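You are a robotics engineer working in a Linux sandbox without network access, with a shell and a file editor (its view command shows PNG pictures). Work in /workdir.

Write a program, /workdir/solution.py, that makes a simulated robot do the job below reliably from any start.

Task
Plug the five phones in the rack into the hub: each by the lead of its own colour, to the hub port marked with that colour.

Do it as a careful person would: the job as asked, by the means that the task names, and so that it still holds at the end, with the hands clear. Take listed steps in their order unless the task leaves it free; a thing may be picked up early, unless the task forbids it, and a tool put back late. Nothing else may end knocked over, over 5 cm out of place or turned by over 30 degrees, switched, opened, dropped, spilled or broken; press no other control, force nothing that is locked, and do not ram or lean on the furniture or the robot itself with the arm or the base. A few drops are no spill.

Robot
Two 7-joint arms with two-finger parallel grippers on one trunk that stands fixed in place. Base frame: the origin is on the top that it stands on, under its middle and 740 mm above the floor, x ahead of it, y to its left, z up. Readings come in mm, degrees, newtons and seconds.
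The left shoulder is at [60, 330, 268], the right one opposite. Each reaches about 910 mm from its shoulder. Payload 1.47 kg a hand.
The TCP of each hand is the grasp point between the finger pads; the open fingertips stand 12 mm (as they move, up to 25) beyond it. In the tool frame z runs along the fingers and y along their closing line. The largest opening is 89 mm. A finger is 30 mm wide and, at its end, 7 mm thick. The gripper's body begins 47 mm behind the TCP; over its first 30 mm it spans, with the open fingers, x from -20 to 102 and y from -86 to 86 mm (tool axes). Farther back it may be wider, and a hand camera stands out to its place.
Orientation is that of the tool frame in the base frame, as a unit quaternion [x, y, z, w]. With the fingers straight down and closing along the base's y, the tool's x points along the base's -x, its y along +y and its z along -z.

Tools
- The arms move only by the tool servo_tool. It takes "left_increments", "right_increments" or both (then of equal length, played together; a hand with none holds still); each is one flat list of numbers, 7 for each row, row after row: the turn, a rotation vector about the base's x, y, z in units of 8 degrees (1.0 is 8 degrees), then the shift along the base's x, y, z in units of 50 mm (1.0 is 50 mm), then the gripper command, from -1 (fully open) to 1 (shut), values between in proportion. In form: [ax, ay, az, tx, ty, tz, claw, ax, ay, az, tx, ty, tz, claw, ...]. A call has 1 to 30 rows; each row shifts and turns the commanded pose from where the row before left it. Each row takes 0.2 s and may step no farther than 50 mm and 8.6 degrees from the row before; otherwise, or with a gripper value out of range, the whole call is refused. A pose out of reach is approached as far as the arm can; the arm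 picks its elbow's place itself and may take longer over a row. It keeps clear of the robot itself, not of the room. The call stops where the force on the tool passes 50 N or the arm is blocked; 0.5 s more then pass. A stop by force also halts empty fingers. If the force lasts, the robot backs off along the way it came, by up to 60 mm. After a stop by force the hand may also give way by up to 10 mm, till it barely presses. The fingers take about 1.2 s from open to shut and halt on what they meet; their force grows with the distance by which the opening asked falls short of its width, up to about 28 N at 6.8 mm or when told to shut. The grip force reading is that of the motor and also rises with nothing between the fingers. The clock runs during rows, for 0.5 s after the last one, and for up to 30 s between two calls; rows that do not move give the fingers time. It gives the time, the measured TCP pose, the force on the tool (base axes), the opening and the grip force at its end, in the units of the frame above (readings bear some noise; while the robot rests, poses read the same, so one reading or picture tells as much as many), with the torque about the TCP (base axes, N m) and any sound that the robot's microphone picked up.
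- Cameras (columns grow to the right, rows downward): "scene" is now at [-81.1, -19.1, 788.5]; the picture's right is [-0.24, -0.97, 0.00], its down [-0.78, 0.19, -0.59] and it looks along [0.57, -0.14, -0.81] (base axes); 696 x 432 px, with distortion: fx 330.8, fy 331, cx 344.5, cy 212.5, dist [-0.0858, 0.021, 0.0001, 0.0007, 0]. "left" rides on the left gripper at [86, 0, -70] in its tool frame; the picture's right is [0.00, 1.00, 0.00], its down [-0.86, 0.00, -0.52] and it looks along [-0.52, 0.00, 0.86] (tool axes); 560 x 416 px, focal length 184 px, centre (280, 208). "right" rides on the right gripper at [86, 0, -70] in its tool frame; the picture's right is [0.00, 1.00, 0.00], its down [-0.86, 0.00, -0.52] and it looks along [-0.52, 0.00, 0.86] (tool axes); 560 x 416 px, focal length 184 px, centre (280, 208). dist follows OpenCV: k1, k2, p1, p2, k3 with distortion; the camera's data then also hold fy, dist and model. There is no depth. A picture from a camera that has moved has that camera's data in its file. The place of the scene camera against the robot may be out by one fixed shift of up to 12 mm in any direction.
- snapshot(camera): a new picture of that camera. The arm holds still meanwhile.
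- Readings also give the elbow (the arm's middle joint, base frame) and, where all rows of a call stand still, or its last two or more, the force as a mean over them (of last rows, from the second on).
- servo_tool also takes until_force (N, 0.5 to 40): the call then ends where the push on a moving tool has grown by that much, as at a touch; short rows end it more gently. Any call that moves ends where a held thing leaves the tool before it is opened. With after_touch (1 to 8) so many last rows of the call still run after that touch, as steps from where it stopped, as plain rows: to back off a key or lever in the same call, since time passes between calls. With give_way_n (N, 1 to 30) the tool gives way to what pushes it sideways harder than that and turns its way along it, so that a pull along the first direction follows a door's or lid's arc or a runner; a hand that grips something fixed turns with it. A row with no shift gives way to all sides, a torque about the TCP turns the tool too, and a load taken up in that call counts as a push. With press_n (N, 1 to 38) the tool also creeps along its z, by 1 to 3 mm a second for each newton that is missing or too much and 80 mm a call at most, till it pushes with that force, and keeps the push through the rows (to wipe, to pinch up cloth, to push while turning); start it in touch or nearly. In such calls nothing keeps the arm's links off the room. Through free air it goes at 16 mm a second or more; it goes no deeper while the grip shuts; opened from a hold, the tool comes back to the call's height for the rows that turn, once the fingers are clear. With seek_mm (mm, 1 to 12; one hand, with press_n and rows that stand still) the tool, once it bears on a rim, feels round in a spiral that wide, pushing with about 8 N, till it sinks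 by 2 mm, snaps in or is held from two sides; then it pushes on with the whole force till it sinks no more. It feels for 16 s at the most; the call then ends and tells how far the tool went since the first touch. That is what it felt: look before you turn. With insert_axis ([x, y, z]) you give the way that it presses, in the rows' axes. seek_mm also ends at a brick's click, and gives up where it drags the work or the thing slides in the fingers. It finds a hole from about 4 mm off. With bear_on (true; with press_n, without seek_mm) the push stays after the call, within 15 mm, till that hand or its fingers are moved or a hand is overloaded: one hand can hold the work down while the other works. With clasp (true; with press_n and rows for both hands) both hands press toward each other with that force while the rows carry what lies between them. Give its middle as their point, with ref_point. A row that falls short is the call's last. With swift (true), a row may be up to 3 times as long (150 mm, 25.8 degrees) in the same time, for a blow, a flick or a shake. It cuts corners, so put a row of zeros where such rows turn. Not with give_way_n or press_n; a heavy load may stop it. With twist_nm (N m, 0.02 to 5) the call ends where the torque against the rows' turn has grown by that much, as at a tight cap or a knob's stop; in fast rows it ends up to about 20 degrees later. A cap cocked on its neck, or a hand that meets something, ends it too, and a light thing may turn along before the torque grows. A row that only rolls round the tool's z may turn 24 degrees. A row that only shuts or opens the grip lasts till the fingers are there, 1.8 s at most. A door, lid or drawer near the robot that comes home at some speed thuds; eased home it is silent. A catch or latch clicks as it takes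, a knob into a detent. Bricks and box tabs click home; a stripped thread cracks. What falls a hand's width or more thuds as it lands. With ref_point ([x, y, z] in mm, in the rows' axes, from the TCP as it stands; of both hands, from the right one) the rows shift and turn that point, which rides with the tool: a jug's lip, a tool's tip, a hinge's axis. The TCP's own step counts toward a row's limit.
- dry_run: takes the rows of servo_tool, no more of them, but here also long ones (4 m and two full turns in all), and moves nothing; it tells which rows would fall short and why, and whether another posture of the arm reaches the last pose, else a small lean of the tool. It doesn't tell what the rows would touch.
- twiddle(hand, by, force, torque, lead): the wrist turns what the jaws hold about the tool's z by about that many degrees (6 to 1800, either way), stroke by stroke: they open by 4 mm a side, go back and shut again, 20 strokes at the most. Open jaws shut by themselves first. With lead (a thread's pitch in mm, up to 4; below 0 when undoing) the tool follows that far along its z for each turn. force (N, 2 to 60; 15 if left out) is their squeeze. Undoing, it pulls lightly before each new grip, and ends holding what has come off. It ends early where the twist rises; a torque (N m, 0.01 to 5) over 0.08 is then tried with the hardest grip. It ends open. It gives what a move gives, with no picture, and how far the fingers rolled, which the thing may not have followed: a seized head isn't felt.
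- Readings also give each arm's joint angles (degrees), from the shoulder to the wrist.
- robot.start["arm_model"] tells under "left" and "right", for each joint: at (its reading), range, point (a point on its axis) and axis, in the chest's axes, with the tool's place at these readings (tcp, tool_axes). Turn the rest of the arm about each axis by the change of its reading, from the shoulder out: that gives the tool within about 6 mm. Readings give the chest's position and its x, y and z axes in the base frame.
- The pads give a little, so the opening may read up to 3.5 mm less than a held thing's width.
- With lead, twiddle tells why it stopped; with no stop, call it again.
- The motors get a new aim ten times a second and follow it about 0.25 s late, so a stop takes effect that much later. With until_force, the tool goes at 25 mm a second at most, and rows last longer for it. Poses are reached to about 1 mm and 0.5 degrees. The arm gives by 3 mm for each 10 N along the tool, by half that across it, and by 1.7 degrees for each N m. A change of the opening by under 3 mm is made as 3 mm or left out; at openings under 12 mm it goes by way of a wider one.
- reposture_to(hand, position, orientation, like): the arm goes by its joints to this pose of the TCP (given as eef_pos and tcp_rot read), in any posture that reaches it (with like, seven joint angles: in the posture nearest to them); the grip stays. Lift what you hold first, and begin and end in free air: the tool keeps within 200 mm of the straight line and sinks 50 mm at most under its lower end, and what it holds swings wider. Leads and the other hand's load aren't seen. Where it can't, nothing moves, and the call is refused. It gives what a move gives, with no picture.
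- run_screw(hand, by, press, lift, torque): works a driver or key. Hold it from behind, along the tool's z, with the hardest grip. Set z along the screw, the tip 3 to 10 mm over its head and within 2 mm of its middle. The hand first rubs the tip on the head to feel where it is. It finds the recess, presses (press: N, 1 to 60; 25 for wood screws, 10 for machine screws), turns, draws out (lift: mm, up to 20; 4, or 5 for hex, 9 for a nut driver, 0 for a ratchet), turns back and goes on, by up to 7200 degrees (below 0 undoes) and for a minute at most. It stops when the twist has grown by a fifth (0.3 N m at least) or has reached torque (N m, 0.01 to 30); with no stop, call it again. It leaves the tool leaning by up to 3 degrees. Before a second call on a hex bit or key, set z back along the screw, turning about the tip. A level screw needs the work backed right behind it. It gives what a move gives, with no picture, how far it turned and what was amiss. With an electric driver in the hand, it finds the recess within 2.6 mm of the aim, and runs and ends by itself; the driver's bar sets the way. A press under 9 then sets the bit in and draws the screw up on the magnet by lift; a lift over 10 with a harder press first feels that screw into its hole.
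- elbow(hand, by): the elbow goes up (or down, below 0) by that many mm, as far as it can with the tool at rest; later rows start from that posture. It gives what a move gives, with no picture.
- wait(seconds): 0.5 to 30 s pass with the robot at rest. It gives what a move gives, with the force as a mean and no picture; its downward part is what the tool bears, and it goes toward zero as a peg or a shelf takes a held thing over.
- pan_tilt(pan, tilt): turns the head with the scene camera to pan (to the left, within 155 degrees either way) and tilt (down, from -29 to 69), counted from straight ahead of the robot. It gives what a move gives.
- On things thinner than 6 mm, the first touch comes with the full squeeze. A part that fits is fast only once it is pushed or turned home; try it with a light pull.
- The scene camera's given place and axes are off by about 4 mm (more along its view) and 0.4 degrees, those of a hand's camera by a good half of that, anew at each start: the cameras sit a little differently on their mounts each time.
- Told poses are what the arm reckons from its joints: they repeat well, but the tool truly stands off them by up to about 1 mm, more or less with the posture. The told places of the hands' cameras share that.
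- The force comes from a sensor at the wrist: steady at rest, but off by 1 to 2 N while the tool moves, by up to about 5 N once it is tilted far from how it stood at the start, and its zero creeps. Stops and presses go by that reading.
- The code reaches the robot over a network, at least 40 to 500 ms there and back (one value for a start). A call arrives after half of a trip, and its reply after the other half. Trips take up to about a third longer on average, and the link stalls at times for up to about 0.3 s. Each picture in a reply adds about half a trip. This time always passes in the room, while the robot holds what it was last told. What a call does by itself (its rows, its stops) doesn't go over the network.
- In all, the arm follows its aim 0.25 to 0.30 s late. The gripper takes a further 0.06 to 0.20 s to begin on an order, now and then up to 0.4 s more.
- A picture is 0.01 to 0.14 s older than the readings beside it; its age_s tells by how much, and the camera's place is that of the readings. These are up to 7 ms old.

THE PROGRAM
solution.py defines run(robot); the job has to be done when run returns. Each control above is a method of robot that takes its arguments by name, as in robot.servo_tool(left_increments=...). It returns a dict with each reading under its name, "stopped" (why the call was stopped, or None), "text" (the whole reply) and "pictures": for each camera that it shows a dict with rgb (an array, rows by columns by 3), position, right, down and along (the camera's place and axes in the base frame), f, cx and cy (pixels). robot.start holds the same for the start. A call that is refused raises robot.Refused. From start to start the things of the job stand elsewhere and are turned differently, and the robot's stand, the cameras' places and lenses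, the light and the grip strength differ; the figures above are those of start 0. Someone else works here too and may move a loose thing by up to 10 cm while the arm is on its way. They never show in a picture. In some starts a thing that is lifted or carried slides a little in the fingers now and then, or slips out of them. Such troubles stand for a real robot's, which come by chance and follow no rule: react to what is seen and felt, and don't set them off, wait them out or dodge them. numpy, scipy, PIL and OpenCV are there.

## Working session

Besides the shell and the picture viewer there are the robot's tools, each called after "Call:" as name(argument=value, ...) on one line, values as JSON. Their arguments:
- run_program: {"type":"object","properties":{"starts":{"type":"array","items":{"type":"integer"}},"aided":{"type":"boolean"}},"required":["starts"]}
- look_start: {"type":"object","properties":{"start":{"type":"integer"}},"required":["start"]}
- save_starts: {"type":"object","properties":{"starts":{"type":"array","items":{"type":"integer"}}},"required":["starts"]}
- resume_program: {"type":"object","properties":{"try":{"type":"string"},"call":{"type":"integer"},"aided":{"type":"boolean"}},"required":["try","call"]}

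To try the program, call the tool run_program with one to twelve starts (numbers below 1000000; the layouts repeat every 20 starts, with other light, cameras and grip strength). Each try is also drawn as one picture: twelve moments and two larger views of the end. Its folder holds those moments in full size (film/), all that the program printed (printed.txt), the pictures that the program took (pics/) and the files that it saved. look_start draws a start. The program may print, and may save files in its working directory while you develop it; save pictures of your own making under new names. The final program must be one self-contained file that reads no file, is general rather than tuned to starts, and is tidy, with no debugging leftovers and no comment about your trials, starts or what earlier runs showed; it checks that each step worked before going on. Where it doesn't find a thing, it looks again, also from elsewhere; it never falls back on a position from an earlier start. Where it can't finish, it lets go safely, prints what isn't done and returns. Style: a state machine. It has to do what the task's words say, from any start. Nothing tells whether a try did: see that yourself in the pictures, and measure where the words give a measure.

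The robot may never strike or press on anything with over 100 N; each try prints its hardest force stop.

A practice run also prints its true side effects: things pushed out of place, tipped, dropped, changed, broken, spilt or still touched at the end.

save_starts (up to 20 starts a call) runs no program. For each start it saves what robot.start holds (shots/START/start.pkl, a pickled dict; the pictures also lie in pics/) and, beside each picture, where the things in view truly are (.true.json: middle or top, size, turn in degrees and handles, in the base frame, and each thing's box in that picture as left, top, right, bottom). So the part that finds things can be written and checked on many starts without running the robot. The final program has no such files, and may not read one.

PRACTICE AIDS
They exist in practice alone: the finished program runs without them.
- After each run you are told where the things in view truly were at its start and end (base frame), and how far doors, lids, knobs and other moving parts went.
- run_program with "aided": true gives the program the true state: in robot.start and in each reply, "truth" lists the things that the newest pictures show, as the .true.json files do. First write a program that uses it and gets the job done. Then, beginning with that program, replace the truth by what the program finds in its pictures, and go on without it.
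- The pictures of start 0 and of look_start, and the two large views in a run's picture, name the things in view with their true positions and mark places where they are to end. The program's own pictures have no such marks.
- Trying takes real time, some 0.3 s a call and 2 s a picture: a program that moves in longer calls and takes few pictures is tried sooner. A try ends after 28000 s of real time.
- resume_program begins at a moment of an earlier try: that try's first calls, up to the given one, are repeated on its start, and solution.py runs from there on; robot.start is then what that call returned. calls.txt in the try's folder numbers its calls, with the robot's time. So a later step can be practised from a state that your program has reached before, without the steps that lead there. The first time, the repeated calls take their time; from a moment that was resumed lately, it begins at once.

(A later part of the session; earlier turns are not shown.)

```bash
cd /workdir && cat dev/src/60_insert.py dev/src/70_task.py; cat dev/hooks.py
```

```text
# ----------------------------------------------------------------- inserting

TOUCH_FORCE, PROBE_FORCE, HARDEST_PUSH, ARM_STIFFNESS = 2.5, 11.0, 30.0, 1.8


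class Insertion:
    """Feels for a socket with the held plug, likeliest spot first, and pushes the plug home."""

    def __init__(self, arm, kind, axes, target, attitude, doubt):
        """target: the TCP with the plug's tip at the mouth; doubt: how unsure its height is."""
        self.arm, self.kind, self.axes, self.target, self.attitude = arm, kind, axes, target, attitude
        self.z, self.b = np.mgrid[-7:7.1:0.25, -4:4.1:0.25]
        self.belief = (1 + ((self.b / 0.7) ** 2 + (self.z / doubt) ** 2) / 4) ** -3.0
        self.face = None

    def place(self):
        return (self.arm.pos - self.target) @ self.axes

    def likeliest(self):
        gain = cv2.GaussianBlur(cv2.blur(self.belief, (7, 7)), (0, 0), 1.5)
        spot = np.unravel_index(gain.argmax(), gain.shape)
        return np.array([0.0, self.b[spot], self.z[spot]])

    def probe(self, spot, force_limit):
        """Pushes at one spot, giving way sideways, and harder the deeper the tip sinks."""
        arm = self.arm
        standoff = 4.0 if self.face is None else self.face + 3.0
        start = self.target + self.axes @ (spot + (standoff, 0.0, -0.4))
        arm.go((start, *self.attitude), step=5)
        arm.settle(start)
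        rest, step, touch = arm.force, np.array([-4.0, 0.0, 0.0]), None
        for _ in range(26):
            arm.shift(self.axes @ step, step=2.1)
            force, place = (arm.force - rest) @ self.axes, self.place()
            if "snap" in arm.heard:
                arm.shift(self.axes[:, 0] * max(force[0] - 1.0, 0.0) / ARM_STIFFNESS)
                return True
            if touch is None and force[0] > TOUCH_FORCE:
                touch = place
                face = place[0] if self.face is None else max(self.face, place[0])
            sunk = 0.0 if touch is None else face - place[0] - 0.05 * force[0]
            if force[0] > min(force_limit + 5.0 * sunk, HARDEST_PUSH) or place[0] < -self.kind.tip - 6:
                break
            step = np.array([-1.8, 0.3 * force[1], 0.3 * force[2]])
        arm.shift(self.axes[:, 0] * (max(force[0], 0.0) / ARM_STIFFNESS + standoff - place[0] - 1.0), step=4)
        if touch is None or sunk > self.kind.tip - 3:
            raise Setback("the plug went in without clicking home")
        self.face = touch[0]
        self.belief[(np.abs(self.b - touch[1]) < 0.9) & (np.abs(self.z - touch[2]) < 0.9)] *= 0.12
        return False

    def run(self):
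        return any(self.probe(self.likeliest(), PROBE_FORCE + 0.4 * count) for count in range(14))


# ------------------------------------------------------------- state machine

LOOP_ROOM, TAUT_LENGTH, GRIP_MARGIN = 195.0, 225.0, 4.0
MOST_SETBACKS = 6


class State(Enum):
    SURVEY = auto()
    CHOOSE = auto()
    FIND = auto()
    INSPECT = auto()
    GRIP = auto()
    CARRY = auto()
    AIM = auto()
    PUSH = auto()
    RELEASE = auto()
    PUT_DOWN = auto()
    RECOVER = auto()
    REVIEW = auto()
    DONE = auto()


@dataclass(eq=False)
class Job:
    """One plug to be seated. side: 1 if its lead loops out to the left, -1 to the right."""
    colour: str
    kind: Kind
    side: float
    near: np.ndarray
    partner: "Job" = None
    seated: bool = False
    setbacks: int = 0

    def __str__(self):
        return f"the {self.colour} lead to {'the hub' if self.kind is FLAT_PLUG else 'its phone'}"


class Task:
    def __init__(self, robot):
        self.robot = robot
        self.left, self.right = Arm(robot, "left"), Arm(robot, "right")
        self.arm = self.left
        self.rack = self.job = None
        self.jobs, self.lead_places = [], []
        self.plug = self.other_end = self.held = self.first_look = self.insertion = None
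        self.good_grip, self.held_width = False, 0.0
        self.surveys = self.reviews = 0

    def run(self):
        state = State.SURVEY
        while state is not State.DONE:
            try:
                state = getattr(self, state.name.lower())()
            except (Setback, self.robot.Refused) as trouble:
                print(f"Setback in {state.name}: {trouble}")
                state = State.CHOOSE if state is State.RECOVER else State.RECOVER
        self.finish()

    # helpers

    def use(self, arm):
        if arm is not self.arm:
            self.arm.park()
            self.arm = arm
        return arm

    def overlook(self, spot, height=260.0):
        """A picture of the table around a spot, by the nearer hand."""
        arm = self.use(self.left if spot[1] > 120 else self.right)
        arm.fly(spot * FLAT + (-20.0, 0.0, height), 0.0)
        arm.unwind()
        return arm.look()

    def sweep(self, near):
        """Spots that cover the table, beginning with the given one."""
        spots = [np.array([x, y, 0.0]) for x in (380.0, 580.0) for y in (-420.0, -140.0, 140.0, 420.0)]
        return [near] + sorted(spots, key=lambda spot: np.linalg.norm(spot - near))

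    def update_rack(self, picture, hidden=None):
        """Fits the rack anew to a picture, wherever it has got to; tells whether that worked."""
        pose = fit_rack([picture], self.rack, hidden=hidden)
        if pose is None and (rough := spot_rack([picture])) is not None:
            pose = fit_rack([picture], Rack(rough, self.rack.ports, self.rack.phones), hidden=hidden)
        if pose is not None:
            self.rack.pose = pose
        return pose is not None

    def home_of(self, job):
        """The pose of the job's plug when it is seated."""
        middle = self.rack.socket(job.colour, job.kind) + (job.kind.length / 2, 0, 0)
        return self.rack.pose.carrying(Pose(middle, np.eye(3)))

    def landing(self, job):
        """Where, and along which heading, the job's plug lies best while the lead's other plug is seated."""
        root = self.home_of(job.partner).to_world((job.partner.kind.length / 2, 0, 0)) * FLAT
        places = np.array(self.lead_places or [root + (1000, 1000, 0)])
        outline = cv2.convexHull(places[:, :2].astype(np.float32))

        def cost(yaw):
            spot = root + TAUT_LENGTH * heading(yaw)
            on_mat = cv2.pointPolygonTest(outline, (float(spot[0]), float(spot[1])), True) + 75
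            past_edge = spot[0] - places[:, 0].max() - 40
            room = self.rack.pose.to_local(spot)[0] - LOOP_ROOM - 10 * (job.setbacks % 3)
            return abs(room) + 3 * max(on_mat, 0) + 2 * max(past_edge, 0) + 2 * max(-room - 15, 0)

        yaw = min(self.rack.pose.yaw + job.side * np.arange(26, 80, 2), key=cost)
        return root + TAUT_LENGTH * heading(yaw), yaw

    def check_hold(self):
        if self.arm.opening < self.held_width - 2.5:
            self.job.near = self.arm.pos * FLAT
            raise Setback("the plug slipped out of the fingers")

    def look_at_hold(self):
        """The held plug as it shows between the fingers, in hand axes."""
        picture = self.arm.look()
        guess = self.arm.hand.carrying(self.held.pose)
        seen = fit_plug([picture], self.job.colour, self.held.kind, guess, (0, 1, 5, 0, 8, 0),
                        [np.zeros(picture.shape, bool)])
        return picture, Sighting(seen.kind, self.arm.hand.relative(seen.pose), seen.misfit)

    def is_seated(self, job, pictures):
        home = self.home_of(job)
        hidden = [picture.gripper() | self.rack.coloured_parts(picture, job.colour, 0) for picture in pictures]
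        seen = fit_plug(pictures, job.colour, job.kind, home, (5, 2, 0, 0, 0, 0), hidden)
        offset = home.to_local(seen.pose.pos)
        return seen.misfit < 0.3 and np.abs(offset).max() < 3.5

    # states

    def survey(self):
        """Finds the rack, calibrates both hand cameras on its marks and lists the jobs."""
        self.surveys += 1
        first = [Picture(data) for data in self.robot.start["pictures"].values()]
        rough = spot_rack(first) if self.surveys == 1 else None
        spots = iter(self.sweep(np.array([380.0, 0.0, 0.0])))
        while rough is None:
            if (spot := next(spots, None)) is None:
                raise Setback("the rack is not in sight")
            rough = spot_rack([self.overlook(spot, 320.0)])
        for arm in (self.left, self.right):
            self.rack = self.calibrate(self.use(arm), rough)
            rough = self.rack.pose
        self.map_leads(first)
        return State.CHOOSE

    def calibrate(self, arm, rough):
        pictures = []
        for turn, height, back in ((0, 260, 20), (-100, 190, 20), (0, 160, -60), (75, 170, 20)):
            yaw = rough.yaw + turn * arm.side
            arm.fly(rough.to_world((MARK_MIDDLE, 0, height)) - back * heading(yaw), yaw)
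            pictures.append(arm.look())
            if len(pictures) == 1 and (rough := spot_rack(pictures)) is None:
                raise Setback("the rack is not where it was seen")
        rack = read_rack(pictures, rough)
        pose = rack and fit_rack(pictures, rack, calibrate=True)
        if pose is None:
            raise Setback("the hub's marks were not made out")
        arm.lens = pictures[0].hand.relative(pictures[0].camera)
        return Rack(pose, rack.ports, rack.phones)

    def map_leads(self, first):
        def plugs_in(picture, colour, middle):
            hidden = [picture.gripper() | self.rack.coloured_parts(picture, colour)]
            places = [fits[0].pose.pos for fits in spot_plugs([picture], colour, [SMALL_PLUG], hidden, middle)]
            return [place for place in places if self.rack.distance(place) > 20][:2]

        beside = self.rack.point(80, -RACK_HALF_WIDTH - 130)
        glimpsed = [place for colour in HUES for place in plugs_in(first[1], colour, beside)]
        middle = (np.min(glimpsed, axis=0) + np.max(glimpsed, axis=0)) / 2 if len(glimpsed) > 6 else beside
        picture = self.overlook(middle, 340.0)
        for colour, b in sorted(self.rack.phones.items(), key=lambda item: (item[1] <= 0, abs(item[1]))):
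            places = plugs_in(picture, colour, middle)
            self.lead_places += places
            near, side = np.mean(places, axis=0) if len(places) == 2 else middle, 1.0 if b > 0 else -1.0
            flat = Job(colour, FLAT_PLUG, side, near)
            flat.partner = Job(colour, SMALL_PLUG, side, near, flat)
            self.jobs += [flat, flat.partner]

    def choose(self):
        if not self.jobs:
            return State.SURVEY if self.surveys < 4 else State.DONE
        waiting = [job for job in self.jobs if not job.seated and job.setbacks < MOST_SETBACKS
                   and (job.kind is FLAT_PLUG or job.partner.seated)]
        self.job = waiting[0] if waiting else None
        return State.FIND if waiting else State.REVIEW

    def find(self):
        """Looks over the table for the job's plug, or else for its lead's other end."""
        job = self.job
        kinds = [job.kind] if job.partner.seated else [FLAT_PLUG, SMALL_PLUG]
        for spot in self.sweep(job.near):
            height = 230.0 if job.partner.seated else 330.0
            pictures = [self.overlook(spot, height)]
            self.arm.fly(self.arm.pos + (0.0, -70.0 * self.arm.side, -20.0), 0.0)
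            pictures.append(self.arm.look())
            if job.partner.seated:
                self.update_rack(pictures[1])
            hidden = [picture.gripper() | self.rack.coloured_parts(picture, job.colour) for picture in pictures]
            plugs = spot_plugs(pictures, job.colour, kinds, hidden, spot, np.arange(5.0, 70.0, 8.0))
            plugs = [fits for fits in plugs
                     if not job.partner.seated or np.linalg.norm(fits[0].pose.pos - self.home_of(job.partner).pos) > 50]
            plugs = sorted(plugs, key=lambda fits: fits[0].misfit + 0.1 * (self.rack.distance(fits[0].pose.pos) == 0))[:len(kinds)]
            if any(np.linalg.norm(fits[0].pose.pos - self.home_of(job).pos) < 8 for fits in plugs):
                job.seated = True
                return State.CHOOSE
            if plugs:
                plugs.sort(key=lambda fits: sum(fit.misfit * (1 if fit.kind is job.kind else -1) for fit in fits))
                self.plug = plugs[0][0]
                self.other_end = plugs[1][0].pose.pos if len(plugs) > 1 else None
                return State.INSPECT
        raise Setback(f"the {job.colour} lead is not in sight")

    def grip_yaw(self, arm, pose):
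        """The plug's heading, counted the way its cable has turned or the wrist likes best."""
        if self.job.partner.seated:
            middle = self.rack.pose.yaw - 100 * self.job.side
            return middle + wrap(pose.yaw - middle)
        return arm.easiest_yaw(pose.pos, pose.yaw)

    def inspect(self):
        """Measures the plug from three close views; the last is from just above the grip."""
        job, plug = self.job, self.plug
        arms = [self.left, self.right] if job.partner.seated and job.side > 0 else [self.right, self.left]
        arm = self.use(min(arms, key=lambda arm: not arm.reaches(plug.pose.to_world((8, 0, 20)))))
        kinds = [job.kind] if job.partner.seated else [FLAT_PLUG, SMALL_PLUG]
        pictures, hidden = [], []
        for x, y, z in ((-45, 50, 85), (-45, -50, 85), (6, 0, 45)):
            if len(pictures) != 1:
                yaw = arm.yaw + wrap(plug.pose.yaw - arm.yaw) if pictures else self.grip_yaw(arm, plug.pose)
            goal = arm.within_reach(plug.pose.pos + turned(yaw) @ (x, y, z))
            if self.rack.distance(goal) < 25:
                goal[2] = max(goal[2], CLEAR_HEIGHT if self.rack.pose.to_local(goal)[0] < 100 else 115.0)
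            if pictures:
                arm.go((goal * FLAT + max(goal[2], arm.pos[2]) * UP, yaw), (goal, yaw), step=25)
            else:
                arm.fly(goal, yaw)
            pictures.append(arm.look())
            hidden.append(pictures[-1].gripper() | self.rack.coloured_parts(pictures[-1], job.colour))
            spread = (10, 10, 3, 30, 10, 10) if len(pictures) == 1 else (10, 10, 10, 30, 30, 30)
            plug = min((fit_plug(pictures, job.colour, kind, plug.pose, spread, hidden) for kind in kinds),
                       key=lambda fit: fit.misfit)
            if plug.misfit > 0.25:
                raise Setback(f"the {job.colour} plug is not where it was seen")
        if plug.kind is not job.kind and self.other_end is not None and self.plug.kind is job.kind:
            self.plug = Sighting(plug.kind, Pose(self.other_end, turned(plug.pose.yaw + 180)), 0.0)
            self.other_end = plug.pose.pos
            return State.INSPECT
        self.plug = plug
        return State.GRIP

    def grip(self):
        """Feels down to what the plug lies on and shuts the fingers on its body."""
        arm, plug, kind = self.arm, self.plug.pose, self.plug.kind
        yaw, slope = arm.yaw + wrap(plug.yaw - arm.yaw), np.radians(plug.pitch)
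        forward = FINGER_HALF_WIDTH + GRIP_MARGIN - kind.length / 2
< truncated lines 312-356 >
...30), step=15)
        self.arm.swing((end + 115 * out + 235 * UP, yaw, 20), (end + 55 * out + 195 * UP, (2 * yaw + last[1]) / 3, 8),
                       last, step=15, turn=5)

    def carry(self):
        job, arm, rack = self.job, self.arm, self.rack
        target, yaw, _ = self.hand_target()
        out, across = rack.pose.rot[:, 0], rack.pose.rot[:, 1]
        if job.partner.seated:
            arm.go((arm.pos * FLAT + max(target[2], arm.pos[2]) * UP, arm.yaw),
                   (target + 62 * out + 35 * job.side * across + 3 * UP, yaw), step=12, turn=6)
        else:
            job.partner.near, direction = self.landing(job.partner)
            self.lift_lead()
            self.check_hold()
            self.lay_lead(target * FLAT + 12 * out, direction, (target + 25 * out + 55 * UP, yaw))
        self.check_hold()
        return State.AIM

    def aim(self):
        """Measures the socket and the held plug once more, right in front of the socket."""
        job, arm, rack = self.job, self.arm, self.rack
        out = rack.pose.rot[:, 0]
        if job.kind is FLAT_PLUG:
            picture = arm.look()
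            plug = picture.outline(arm.hand.carrying(self.held.pose).to_world(box((-25, -9, -6), (40, 9, 6))), 2)
            if not self.update_rack(picture, plug):
                raise Setback("the hub is not in sight")
        target, yaw, pitch = self.hand_target()
        arm.go((target + 20 * out, yaw, pitch), step=10, turn=5)
        self.check_hold()
        picture, seen = self.look_at_hold()
        shift = np.zeros(3)
        if job.kind is SMALL_PLUG and (socket := measure_socket(picture, rack, job.colour)) is not None:
            shift = socket[0] * rack.pose.rot[:, 1]
        self.insertion = Insertion(arm, job.kind, rack.pose.rot, target + shift, (yaw, pitch), 0.9)
        return State.PUSH

    def push(self):
        if not self.insertion.run():
            raise Setback("the socket was not found by touch")
        return State.RELEASE

    def release(self):
        """Lets go, lifts the hand clear and looks whether the plug stayed in."""
        job, arm = self.job, self.arm
        arm.grip(job.kind.width + 12)
        self.held, self.good_grip, yaw = None, False, arm.yaw
        above = arm.pos * FLAT + CLEAR_HEIGHT * UP
        arm.go((arm.pos + 40 * UP, yaw, arm.hand.pitch), (arm.within_reach(above), yaw), step=20)
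        arm.claw = claw_for(PICK_OPENING)
        arm.go((arm.within_reach(above - 70 * self.rack.pose.rot[:, 0]), yaw))
        job.seated = self.is_seated(job, [arm.look()])
        if not job.seated:
            job.near = self.home_of(job).to_world((60, 0, 0))
            raise Setback("the plug did not stay in")
        return State.CHOOSE

    def put_down(self):
        """Lays the held plug flat on the table with its cable drawn straight, to be gripped afresh."""
        job, arm = self.job, self.arm
        if job.partner.seated:
            spot, direction = self.landing(job)
            yaw = direction - 180 * job.side
            arm.go((arm.pos * FLAT + max(arm.pos[2] + 20, 95) * UP, arm.yaw), step=12)
            arm.go((arm.within_reach(spot + 95 * UP), yaw), step=12, turn=6)
        else:
            spot = np.mean(self.lead_places, axis=0) * FLAT + (-140.0, 0.0, 0.0)
            self.lift_lead()
            self.lay_lead(spot + (30, 0, 0), 0.0, (arm.within_reach(spot + 90 * UP), 0.0))
        arm.shift((FINGERTIP - 3 - arm.pos[2]) * UP, step=4, until_force=4)
        job.near = arm.pos * FLAT + (0 if job.partner.seated else 140 * heading(arm.yaw))
        self.let_go()
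        return State.CHOOSE

    def let_go(self):
        self.held = None
        self.arm.grip(PICK_OPENING)
        self.arm.rise(CLEAR_HEIGHT)

    def recover(self):
        if self.job:
            self.job.setbacks += 1
        if self.held and self.good_grip and self.arm.opening > 4.5:
            self.good_grip = False
            self.arm.shift(12 * self.arm.hand.rot[:, 0], step=6)
            return State.PUT_DOWN
        self.let_go()
        return State.CHOOSE

    def review(self):
        """Looks at every plug once more; any that is not seated is done again."""
        self.reviews += 1
        for b in (-130.0, 0.0, 130.0):
            arm = self.use(self.left if b > 0 else self.right)
            arm.fly(self.rack.point(40, b, 190), self.rack.pose.yaw)
            picture = arm.look()
            self.update_rack(picture)
            for job in self.jobs:
                if job.seated and abs(self.rack.socket(job.colour, job.kind)[1] - b) < 65:
                    job.seated = self.is_seated(job, [picture])
                    job.near = self.home_of(job).to_world((60, 0, 0))
        again = any(not job.seated and job.setbacks < MOST_SETBACKS for job in self.jobs)
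        return State.CHOOSE if again and self.reviews < 3 else State.DONE

    def finish(self):
        with suppress(Setback, self.robot.Refused):
            self.arm.park()
        undone = [str(job) for job in self.jobs if not job.seated] if self.jobs else ["any lead, as the rack was not found"]
        print("Not plugged in: " + "; ".join(undone) if undone else "All five phones are plugged into the hub.")


def run(robot):
    Task(robot).run()


# ======================= dev hooks =======================
import time as _time, traceback as _tb, pickle as _pk
np.set_printoptions(precision=1, suppress=True, linewidth=250)
class _Spy:
    def __init__(s, robot):
        s.r = robot; s.start = robot.start; s.Refused = robot.Refused; s.T = {t['name']: t for t in robot.start.get('truth', [])}; s.t = 0; s.n = 0; s.fresh = {}
    def __getattr__(s, k):
        f = getattr(s.r, k)
        def g(**kw):
            r = f(**kw); s.n += 1; s.t = r.get('t', s.t)
            if r.get('truth') and k == 'snapshot':
                s.fresh = {t['name']: t for t in r['truth']}; s.T.update(s.fresh)
            if r.get('stopped') and 'as was asked' not in r['stopped']: LOG('  STOP', r['stopped'][:200])
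            if r.get('heard') and r['heard'] != 'snap': LOG('  HEARD', r['heard'])
            return r
        return g
_LOG = []; _S = None; _REC = []
def LOG(*a):
    _LOG.append(f'[{_S.n} {_S.t:.0f}s] ' + ' '.join(str(x) for x in a)); open('log.txt', 'a').write(_LOG[-1] + '\n')
def _true(colour, kind):
    t = _S.fresh.get(f'{colour} {kind.name} plug')
    if not t: return None
    R = turned(t['yaw'] - 90, 90 - t['tilt']); return Pose(np.array(t['centre']) + R[:, 0] * kind.tip / 2, R)
def _ps(p): return 'None' if p is None else f'{p.pos} {angles_of(p.rot).round().astype(int)}'
def _wrap(cls, name, after=None, before=None):
    f = getattr(cls, name)
    def g(self, *a, **k):
        if before: before(self, *a)
        r = f(self, *a, **k)
        if after: after(self, r, *a)
        return r
    setattr(cls, name, g)
for _st in State:
    if _st is not State.DONE and _st is not State.CHOOSE:
        _wrap(Task, _st.name.lower(), before=lambda s, _st=_st: LOG(_st.name, s.job.colour + ' ' + s.job.kind.name if s.job else '', s.arm.name[0], s.arm.pos, s.arm.joints.round().astype(int)))
def _seen(s, r):
    t = _true(s.job.colour, s.plug.kind); LOG('   plug', s.plug.kind.name, _ps(s.plug.pose), f'{s.plug.misfit:.2f}', 'true', _ps(t), 'other', s.other_end)
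_wrap(Task, 'find', _seen); _wrap(Task, 'inspect', _seen)
_wrap(Task, 'calibrate', lambda s, r, arm, rough: LOG('   rack', _ps(r.pose), f'{r.pose.yaw:.2f}', arm.lens.pos, _S.T.get('flashing hub', {}).get('centre')))
_wrap(Task, 'map_leads', lambda s, r, f: LOG('   leads', len(s.lead_places), [j.colour for j in s.jobs[::2]]))
_wrap(Task, 'update_rack', lambda s, r, *a: LOG('   rack', r, s.rack.pose.pos[:2], f'{s.rack.pose.yaw:.2f}'))
_wrap(Task, 'grip', lambda s, r: LOG('   held', _ps(s.held.pose), s.arm.opening, s.good_grip, 'z', s.arm.pos[2]))
def _hold(s, r):
    t = _true(s.job.colour, s.held.kind); LOG('   inhand', _ps(r[1].pose), f'{r[1].misfit:.2f}', 'true', _ps(t and s.arm.hand.relative(t)), s.arm.opening)
_wrap(Task, 'look_at_hold', _hold)
_wrap(Task, 'landing', lambda s, r, j: LOG('   landing', s.rack.pose.to_local(r[0]), r[1]))
_fp = fit_plug
def fit_plug(*a, **k):
    global _LAST
    _LAST = _fp(*a, **k); return _LAST
_wrap(Task, 'is_seated', lambda s, r, j, p: LOG('   seated?', j.colour, j.kind.name, r, s.home_of(j).to_local(_LAST.pose.pos), f'{_LAST.misfit:.2f}', 'true', (t := _true(j.colour, j.kind)) and s.home_of(j).to_local(t.pos)))
_ms = measure_socket
def measure_socket(p, rack, c):
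    r = _ms(p, rack, c); LOG('   socket', r, [_ms(p, rack, k) for k in rack.phones if k != c]); return r
_pr = Insertion.probe
def _probe(s, spot, lim):
    tr = []; sh = s.arm.shift
    def shift(*a, **k):
        f0 = s.arm.force; sh(*a, **k)
        if k.get('step') == 2.1:
            if not tr: tr.append(f0)
            tr.append(np.r_[s.place(), (s.arm.force - tr[0]) @ s.axes])
    s.arm.shift = shift
    try: r = None; r = _pr(s, spot, lim); return r
    finally:
        del s.arm.shift; tr = tr[1:]; c = [x for x in tr if x[3] > 2.5] or tr
        if c: LOG('   probe', spot[1:], r, 'touch', c[0][:3], 'end', c[-1][:3], 'F', ' '.join(f'{x[0]:.1f}:{x[3]:.0f}' for x in tr))
        s.arm.probes = getattr(s.arm, 'probes', 0) + 1
Insertion.probe = _probe
import sys as _sys
_look = Arm.look
def _look2(s):
    p = _look(s); P = lambda q: (q.pos, q.rot)
    names = []; f = _sys._getframe(1)
    while f and len(names) < 4: names.append(f.f_code.co_name); f = f.f_back
    j = _TASK.job; h = _TASK.held
    _REC.append(dict(n=_S.n, arm=s.name, hand=P(p.hand), camera=P(p.camera), opening=p.opening, truth=dict(_S.fresh), where=[x for x in names if x != 'g'],
                     job=j and (j.colour, j.kind.name), held=h and (h.kind.name, P(h.pose)), rack=_TASK.rack and (P(_TASK.rack.pose), _TASK.rack.ports, _TASK.rack.phones)))
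    return p
Arm.look = _look2
class _Abort(Exception): pass
_SET = [0]; _MAXSET = 4
def _count(s):
    _SET[0] += 1
    if _SET[0] > _MAXSET: s.arm.look(); raise _Abort()
_wrap(Task, 'recover', before=_count)
_wrap(Task, 'put_down', before=_count)
_print = print
def print(*a):
    _print(*a); LOG('  PRINT', *a)
def run(robot):
    global _S, _TASK
    _S = _Spy(robot); task = _TASK = Task(_S); t0 = _time.time(); c0 = _time.process_time()
    try: task.run()
    except _Abort: print('aborted')
    except Exception: print(_tb.format_exc())
    _pk.dump(_REC, open('looks.pkl', 'wb'))
    print('real', int(_time.time() - t0), 'cpu', int(_time.process_time() - c0), 'sim', int(_S.t))
    print('calls', _S.n, 'probes', getattr(task.left, 'probes', 0) + getattr(task.right, 'probes', 0))
```

```bash
cd /workdir && sed -n 222,290p dev/src/70_task.py; cat dev/summ.py dev/looks.py dev/ed.py; ls runs | tail -20
```

```text
        """Measures the plug from three close views; the last is from just above the grip."""
        job, plug = self.job, self.plug
        arms = [self.left, self.right] if job.partner.seated and job.side > 0 else [self.right, self.left]
        arm = self.use(min(arms, key=lambda arm: not arm.reaches(plug.pose.to_world((8, 0, 20)))))
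        kinds = [job.kind] if job.partner.seated else [FLAT_PLUG, SMALL_PLUG]
        pictures, hidden = [], []
        for x, y, z in ((-45, 50, 85), (-45, -50, 85), (6, 0, 45)):
            if len(pictures) != 1:
                yaw = arm.yaw + wrap(plug.pose.yaw - arm.yaw) if pictures else self.grip_yaw(arm, plug.pose)
            goal = arm.within_reach(plug.pose.pos + turned(yaw) @ (x, y, z))
            if self.rack.distance(goal) < 25:
                goal[2] = max(goal[2], CLEAR_HEIGHT if self.rack.pose.to_local(goal)[0] < 100 else 115.0)
            if pictures:
                arm.go((goal * FLAT + max(goal[2], arm.pos[2]) * UP, yaw), (goal, yaw), step=25)
            else:
                arm.fly(goal, yaw)
            pictures.append(arm.look())
            hidden.append(pictures[-1].gripper() | self.rack.coloured_parts(pictures[-1], job.colour))
            spread = (10, 10, 3, 30, 10, 10) if len(pictures) == 1 else (10, 10, 10, 30, 30, 30)
            plug = min((fit_plug(pictures, job.colour, kind, plug.pose, spread, hidden) for kind in kinds),
                       key=lambda fit: fit.misfit)
            if plug.misfit > 0.25:
                raise Setback(f"the {job.colour} plug is not where it was seen")
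        if plug.kind is not job.kind and self.other_end is not None and self.plug.kind is job.kind:
            self.plug = Sighting(plug.kind, Pose(self.other_end, turned(plug.pose.yaw + 180)), 0.0)
            self.other_end = plug.pose.pos
            return State.INSPECT
        self.plug = plug
        return State.GRIP

    def grip(self):
        """Feels down to what the plug lies on and shuts the fingers on its body."""
        arm, plug, kind = self.arm, self.plug.pose, self.plug.kind
        yaw, slope = arm.yaw + wrap(plug.yaw - arm.yaw), np.radians(plug.pitch)
        forward = FINGER_HALF_WIDTH + GRIP_MARGIN - kind.length / 2
        above = plug.pos + forward * heading(yaw) + (FINGERTIP + 10) * UP
        arm.go((above * FLAT + arm.pos[2] * UP, yaw), (above, yaw), step=10)
        arm.settle(above, 0.7)
        arm.shift(-22 * UP, step=2.5, until_force=3)
        floor = arm.pos[2] - FINGERTIP if arm.stopped else None
        arm.shift(0.5 * UP)
        arm.grip(0)
        tip_height = max(kind.height / 2 - kind.tip * abs(np.sin(slope)), kind.tip_height / 2)
        held = Pose(arm.hand.to_local(plug.pos) * (1, 0, 1), turned(0, plug.pitch - arm.hand.pitch))
        if floor is not None and abs(plug.to_world(kind.nose)[2] - floor - tip_height) < 2.5:
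            held.pos[2] += floor + tip_height - plug.to_world(kind.nose)[2]
        self.held, self.held_width = Sighting(kind, held, 0.0), arm.opening
        if arm.opening < 4.5:
            raise Setback("the fingers missed the plug")
        self.good_grip = (kind is self.job.kind and abs(arm.opening - kind.width) < 1.6
                          and abs(plug.pitch) < 25 and held.pos[2] > 2 - FINGERTIP)
        if not self.good_grip:
            self.job.setbacks += 1
            return State.PUT_DOWN
        arm.go((arm.pos + 20 * UP, yaw), step=10)
        self.check_hold()
        self.first_look = self.look_at_hold()[1]
        return State.CARRY

    def hand_target(self):
        """The TCP, yaw and pitch with which the held plug's tip is level at its socket's mouth."""
        mouth = self.rack.pose.carrying(Pose(self.rack.socket(self.job.colour, self.job.kind), np.eye(3)))
        hand = mouth.carrying(Pose(self.held.pose.to_world(self.job.kind.nose), self.held.pose.rot).inverse())
        return hand.pos, hand.yaw, hand.pitch

    def lift_lead(self):
        """Peels the whole lead off the table until it hangs from the hand."""
        arm, yaw, start = self.arm, self.arm.yaw, self.arm.pos * FLAT
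        run = (self.other_end * FLAT - start) if self.other_end is not None else 150 * heading(yaw)
import sys,re,glob
for d in sorted(sum([glob.glob(f'/workdir/runs/{a}_start*') for a in sys.argv[1:]],[]),key=lambda d:(d.split('_')[0],int(d.split('start')[1]))):
    out=[];ev=[];cur=None;racks=[]
    for l in open(d+'/log.txt'):
        m=re.match(r'\[(\d+) (\d+)s\] (\S*)\s*(.*)',l); n,t,k,rest=m.groups()
        if k=='PUSH': w=rest.split(); cur=[w[0][0]+w[1][0],0,0,0]; out.append(cur)
        if rest.startswith('probe'):
            F=[float(x.split(':')[1]) for x in rest.split(' F ')[1].split()]; cur[1]+=1; cur[2]=max(cur[2],max(F)); cur[3]=max(F) if ' True ' in rest else -1
        if rest.startswith(('STOP','HEARD')) or 'Setback' in rest or 'Traceback' in rest or 'Not plugged' in rest or 'aborted' in rest: ev.append(f'{n}:{rest[:70].replace("PRINT ","").replace("Setback in ","")}')
        if k in('PUT_DOWN','TOPPLE','RELAY'): ev.append(f'{n}:{k} {" ".join(rest.split()[:2])}')
        if rest.startswith('rack'):
            v=re.findall(r'-?\d+\.?\d*',rest); racks.append((float(v[0]),float(v[1]),float(v[-1]) if 'True' in rest or 'False' in rest else float(v[6])))
    print(d.split('/')[-1],f'{t}s',' '.join(f'{c[0]}:{c[3]:.0f}'+(f'(x{c[1]},{c[2]:.0f})' if c[1]!=1 else '') for c in out),'| rack',racks[1:2],racks[-1:])
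    if ev: print('     ','; '.join(ev)[:700])
"""looks(run_dir) -> list of records with .pic() giving the calibrated Picture"""
import sys,glob,pickle,os; sys.path.insert(0,'/workdir/dev')
from sol import *
from util import load
np.set_printoptions(precision=1, suppress=True, linewidth=220)
class Rec(dict):
    __getattr__=dict.__getitem__
    def pic(s): return Picture(load(s['file']),Pose(*s['camera']),Pose(*s['hand']),s['opening'])
    def rk(s): return Rack(Pose(*s['rack'][0]),s['rack'][1],s['rack'][2])
    def true(s,colour,kind):
        t=s['truth'].get(f'{colour} {kind.name} plug')
        if not t: return None
        R=turned(t['yaw']-90,90-t['tilt']); return Pose(np.array(t['centre'])+R[:,0]*kind.tip/2,R)
def looks(d):
    R=[Rec(r) for r in pickle.load(open(d+'/looks.pkl','rb'))]
    fs=sorted((f for f in glob.glob(d+'/pics/*.png') if int(os.path.basename(f).split('_')[0])>0),key=lambda f:int(os.path.basename(f).split('_')[0]))
    for r,f in zip(R,fs): r['file']=f; assert r['arm'] in f
    return [r for r in R if 'file' in r]
KINDS={'flat':FLAT_PLUG,'small':SMALL_PLUG}
def ps(p): return 'None' if p is None else f'{p.pos} {angles_of(p.rot).round().astype(int)}'
G,P,R,PL,A,I,T,H=[f'/workdir/dev/src/{n}.py' for n in ('10_geometry','20_picture','30_rack','40_plug','50_arm','60_insert','70_task')]+['/workdir/dev/hooks.py']
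def sub(f,a,b):
    s=open(f).read(); assert s.count(a)==1,(f,a,s.count(a)); open(f,'w').write(s.replace(a,b))
009_start3
010_start3
011_start0
011_start13
011_start7
012_start3
013_start3
013_start5
014_start0
014_start1
014_start10
014_start11
014_start12
014_start13
014_start2
014_start4
014_start6
014_start7
014_start8
014_start9
```

```bash
cd /workdir && python dev/summ.py 014; ls runs/014_start1; ls runs/014_start1/film | head -20
```

```text
014_start0 588s bf:16 bs:10 pf:21 ps:13 gf:12 gs:22(x2,23) yf:14 ys:9 rf:11 rs:12 | rack [(334.1, 60.3, 4.81)] [(333.5, 60.4, 4.7)]
014_start1 301s bf:16(x4,16) | rack [(363.4, 121.6, -10.24)] [(366.5, 122.8, -9.92)]
      38:PUT_DOWN blue flat; 129:PUT_DOWN blue small; 143:INSPECT: the blue plug is not where it was seen; 159:PUT_DOWN blue small; 181:aborted
014_start2 589s bf:14 bs:14(x2,14) pf:15 ps:12 gf:12 gs:18 yf:16 ys:20 rf:8 rs:12 | rack [(343.1, 128.1, -7.16)] [(341.8, 127.6, -7.38)]
014_start4 463s bf:11 bs:14 pf:12 ps:11 gf:12 | rack [(375.6, 127.2, 15.03)] [(375.5, 126.8, 15.45)]
      247:PUT_DOWN green small; 271:AIM: the right arm was held up; 272:PUT_DOWN green small; 293:PUT_DOWN green small; 315:aborted
014_start6 633s bf:21 bs:19 pf:17 ps:13 gf:15 gs:17 yf:8 ys:11 rf:11 rs:17 | rack [(364.2, 60.7, -1.6)] [(363.4, 59.8, -1.87)]
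014_start7 831s bf:27(x4,27) bs:12 pf:12 ps:13 gf:15 gs:14(x2,27) yf:11 ys:15 rf:12 rs:11 | rack [(356.9, 26.5, -1.77)] [(356.1, 27.8, -2.0)]
      521:Not plugged in: the green lead to its phone
014_start8 588s bf:13 bs:17 pf:16 ps:11 gf:15 gs:18 yf:15 ys:15 rf:11 rs:14 | rack [(403.2, 89.6, -1.67)] [(402.9, 89.2, -1.83)]
014_start9 420s bf:25 bs:11 pf:20 ps:12 gf:20 | rack [(369.1, 120.5, -9.77)] [(368.6, 120.4, -10.08)]
      239:RELEASE: the right arm was held up; 270:PUT_DOWN green flat; 271:PUT_DOWN: the right arm was held up; 272:HEARD thud; 303:PUT_DOWN green flat; 304:PUT_DOWN: the right arm was held up; 305:aborted
014_start10 802s bf:8 bs:15 pf:16 ps:12 gf:21 gs:18(x6,25) yf:10 ys:14(x8,14) rf:10 rs:18 | rack [(343.1, 133.8, 4.01)] [(342.0, 134.8, 3.89)]
      254:PUT_DOWN green small
014_start11 819s bf:26 bs:10 pf:16 ps:13 gf:17 gs:15 yf:11 ys:20 rf:9 rs:16 | rack [(344.3, 57.6, 11.45)] [(343.7, 56.6, 11.23)]
      467:Not plugged in: the green lead to its phone
014_start12 708s bf:18 bs:20 pf:14 ps:11 gf:14 gs:19 yf:15 ys:16(x6,16) rf:13 rs:10 | rack [(374.2, 86.7, 4.0)] [(373.2, 87.0, 3.48)]
      278:RELEASE: the plug did not stay in; 510:Not plugged in: the green lead to its phone
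014_start13 634s bf:13 bs:11 pf:22(x2,22) ps:13 gf:20 gs:9 yf:16 ys:8(x2,13) rf:13 rs:16(x2,16) | rack [(364.4, 121.4, 4.88)] [(363.4, 121.3, 4.85)]
      155:RELEASE: the right arm was held up
calls.txt
film
film.png
log.txt
looks.pkl
pics
printed.txt
solution.py
00_0s.png
01_19s.png
02_42s.png
03_60s.png
04_90s.png
05_107s.png
06_137s.png
07_161s.png
08_189s.png
09_222s.png
10_265s.png
11_302s.png
```

```bash
cd /workdir && sed -n 286,320p dev/src/70_task.py; cat runs/014_start1/log.txt | cut -c1-220
```

```text
    def lift_lead(self):
        """Peels the whole lead off the table until it hangs from the hand."""
        arm, yaw, start = self.arm, self.arm.yaw, self.arm.pos * FLAT
        run = (self.other_end * FLAT - start) if self.other_end is not None else 150 * heading(yaw)
        easier = yaw - np.sign(yaw) * max(abs(yaw) - 140, 0)
        guard = {} if self.good_grip else {"until_force": 4}
        arm.swing((start + 0.1 * run + 110 * UP, easier), (start + 0.4 * run + 220 * UP, easier),
                  (start + 0.6 * run + 370 * UP, easier, 15), step=25, **guard)

    def lay_lead(self, end, yaw, last):
        """Sets the hanging plug down far out along a heading, then draws the lead back to lie behind the hand."""
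        out = heading(yaw)
        self.arm.swing((end + 130 * out + 370 * UP, yaw, 20), step=30)
        self.check_hold()
        self.arm.swing((end + 165 * out + 320 * UP, yaw, 30), (end + 165 * out + 262 * UP, yaw, 30), step=15)
        self.arm.swing((end + 115 * out + 235 * UP, yaw, 20), (end + 55 * out + 195 * UP, (2 * yaw + last[1]) / 3, 8),
                       last, step=15, turn=5)

    def carry(self):
        job, arm, rack = self.job, self.arm, self.rack
        target, yaw, _ = self.hand_target()
        out, across = rack.pose.rot[:, 0], rack.pose.rot[:, 1]
        if job.partner.seated:
            arm.go((arm.pos * FLAT + max(target[2], arm.pos[2]) * UP, arm.yaw),
                   (target + 62 * out + 35 * job.side * across + 3 * UP, yaw), step=12, turn=6)
        else:
            job.partner.near, direction = self.landing(job.partner)
            self.lift_lead()
            self.check_hold()
            self.lay_lead(target * FLAT + 12 * out, direction, (target + 25 * out + 55 * UP, yaw))
        self.check_hold()
        return State.AIM

    def aim(self):
[0 0s] SURVEY  l [314.  -63.2 399.6] [  50    0    7   89    0   91 -123]
[10 19s]    rack [363.3 122.1   0. ] [-11   0   0] -10.56 [85.   0.8 70.8] [364.0, 122.0, 86.0]
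[21 42s]    rack [363.4 121.6   0. ] [-10   0   0] -10.24 [88.4  1.9 71.2] [364.0, 122.0, 86.0]
[23 47s]    leads 10 ['blue', 'purple', 'green', 'yellow', 'red']
[23 47s] FIND blue flat r [ 448.6 -302.   339.8] [-20 -19  20 116   6  82  -2]
[27 52s]    plug small [ 317.8 -270.6   12.8] [ 1 -3 -3] 0.06 true [ 317.5 -269.9    9. ] [2 0 0] other None
[27 52s] INSPECT blue flat r [ 297.3 -200.3  309.1] [-13 -49  28 138  20  88   6]
[34 60s]    plug small [ 318.  -270.1    8.5] [ 2  0 -2] 0.06 true [ 317.5 -269.9    9. ] [2 0 0] other None
[34 60s] GRIP blue flat r [ 323.7 -268.7   53.1] [-21 -21  41 168  27  32  -7]
[38 67s]    held [ -8.6   0.  -21.4] [0 0 0] 12.2 False z 30.3
[38 67s] PUT_DOWN blue flat r [ 326.6 -270.5   30.3] [-25 -14  44 168  23  24  -5]
[45 97s] FIND blue flat r [ 298.4 -305.7  169.8] [-19 -50  24 164  20  65 -12]
[49 100s]    plug flat [ 554.1 -287.5    6.8] [168   0   0] 0.06 true [ 554.1 -286.9    9. ] [167   0   0] other [ 285.5 -305.8   11.3]
[49 100s] INSPECT blue flat r [ 419.7 -234.1  309.2] [-26 -25  33 124  14  79   2]
[56 114s]    plug flat [ 555.  -287.     9.9] [168  -3   3] 0.13 true [ 554.1 -286.9    9. ] [167   0   0] other [ 285.5 -305.8   11.3]
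[56 114s] GRIP blue flat r [ 548.7 -285.5   54.3] [ -18   21   23  124  -13   38 -153]
[62 121s]    inhand [ -7.2  -0.2 -23.7] [ 0 -3  0] 0.34 true [ -6.2  -0.5 -23.9] [-1  0  0] 15.8
[62 121s]    held [ -7.2  -0.  -22.7] [ 0 -3  0] 15.8 True z 53.9
[62 121s] CARRY blue flat r [ 547.9 -286.1   53.9] [ -18   21   24  124  -13   38 -153]
[62 121s]    landing [196.5 177.3   0. ] 41.75556249511338
[66 137s] AIM blue flat r [449.3 106.2 165.8] [ 26  28  27  93 -14  63  67]
[67 137s]    rack True [363.7 121.3] -10.31
[69 140s]    inhand [ -7.3  -0.2 -23.6] [ 0 -2  0] 0.16 true [ -6.8  -0.2 -24.5] [ 0 -1  0] 15.8
[69 140s] PUSH blue flat r [444.1 107.3 111.1] [ 28  30  25 100 -19  52  72]
[77 149s]    probe [0. 0.] False touch [-1.3 -0.5 -0.3] end [-1.6 -0.6 -0. ] F -0.1:-0 -1.1:2 -1.3:5 -1.3:6 -1.4:9 -1.6:11
[84 156s]    probe [0.2 0.5] False touch [-1.1 -0.   0.2] end [-1.5 -0.3  0.8] F -0.9:2 -1.1:4 -1.2:7 -1.2:8 -1.5:11
[93 165s]    probe [ 0.5 -1. ] False touch [-1.   0.4 -1.2] end [-1.2  0.1 -0.9] F -0.9:2 -1.0:4 -1.1:7 -1.2:8 -1.2:10
[109 181s]    probe [0.2 1.2] True touch [-1.9  0.1  1.9] end [-9.5  0.2  2.2] F -0.9:2 -1.9:4 -2.9:4 -3.2:6 -3.9:9 -4.0:9 -4.9:11 -5.8:13 -6.2:14 -6.3:16 -9.5:14
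[109 181s] RELEASE blue flat r [414.8 112.5 112.8] [ 30  27  25 104 -18  52  75]
[113 185s]    seated? blue flat True [ 0.2 -0.   0. ] 0.10 true [0.4 0.2 0.1]
[113 185s] FIND blue small r [346.2 124.5 169.1] [ 31  18  30 107 -10  58  76]
[118 193s]    rack True [365.3 121.8] -10.42
[118 193s]    plug small [603.2 238.4  -3.2] [-112  -11   33] 0.08 true [604.  238.6   7. ] [-106    0    0] other None
[118 193s] INSPECT blue small l [568.2 190.4 209.8] [ 52  14 -40 106  10  63   8]
[125 206s]    plug small [603.3 239.9   4.2] [-100   -4   69] 0.21 true [604.  238.6   7. ] [-106    0    0] other None
[125 206s] GRIP blue small l [601.6 234.4  49.2] [  29   31  -21  109   16   43 -100]
[129 212s]    held [ -9.    0.  -23.1] [ 0 -4  0] 7.6 False z 25.0
[129 212s] PUT_DOWN blue small l [601.6 231.1  25. ] [  28   34  -20  109   16   41 -101]
[129 212s]    landing [202.6 172.4   0. ] 39.579803828026634
[134 224s] FIND blue small l [594.9 253.7 170. ] [  21   17  -14  106    5   58 -135]
[138 231s]    rack True [366.6 121.8] -10.17
[138 231s]    plug small [532.  330.6  10.2] [-96  -4  -2] 0.20 true [600.1 257.    7. ] [-122    0    0] other None
[138 231s] INSPECT blue small l [575.1 183.6 209.4] [ 39  15 -26 103   7  64  11]
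[143 240s]   PRINT Setback in INSPECT: the blue plug is not where it was seen
[143 240s] RECOVER blue small l [494.5 372.2 169.9] [  18   -2  -24  130   -1   53 -101]
[144 241s] FIND blue small l [494.7 372.2 169.9] [  18   -2  -24  130   -1   53 -101]
[148 246s]    rack True [367.3 122.8] -10.13
[148 246s]    plug small [602.3 256.5   6.3] [-122  -13   32] 0.08 true [600.1 257.    7. ] [-122    0    0] other None
[148 246s] INSPECT blue small l [575.7 183.9 209.8] [ 33  14 -19 103   5  64  12]
[155 258s]    plug small [601.1 255.6  10.1] [-117  -14   67] 0.15 true [600.1 257.    7. ] [-122    0    0] other None
[155 258s] GRIP blue small l [598.9 250.2  55. ] [  11   28   -3  110    2   42 -109]
[159 265s]    held [ -8.4   0.  -14.8] [  0 -14   0] 7.6 False z 24.9
[159 265s] PUT_DOWN blue small l [596.9 248.3  24.9] [  11   31   -2  111    2   38 -109]
[159 265s]    landing [196.5 177.3   0. ] 41.86812683745378
[164 276s] FIND blue small l [591.5 262.7 170.6] [   4   16    3  107   -1   57 -130]
[168 282s]    rack True [366.5 122.8] -9.92
[168 282s]    plug small [597.4 263.1  10.6] [-118  -14   33] 0.08 true [594.1 264.1   7.1] [-123    1    0] other None
[168 282s] INSPECT blue small l [572.  193.  209.3] [ 19  13  -4 104   1  63  14]
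[175 293s]    plug small [595.6 263.8   9.6] [-112  -14   66] 0.15 true [594.1 264.1   7.1] [-123    1    0] other None
[175 293s] GRIP blue small l [594.1 257.8  54.5] [   3   27    5  112   -3   42 -102]
[180 301s]    held [ -8.3  -0.  -15.7] [  0 -14   0] 7.6 False z 25.4
[181 301s]   PRINT aborted
[181 301s]   PRINT real 507 cpu 20 sim 301
[181 301s]   PRINT calls 181 probes 4
```

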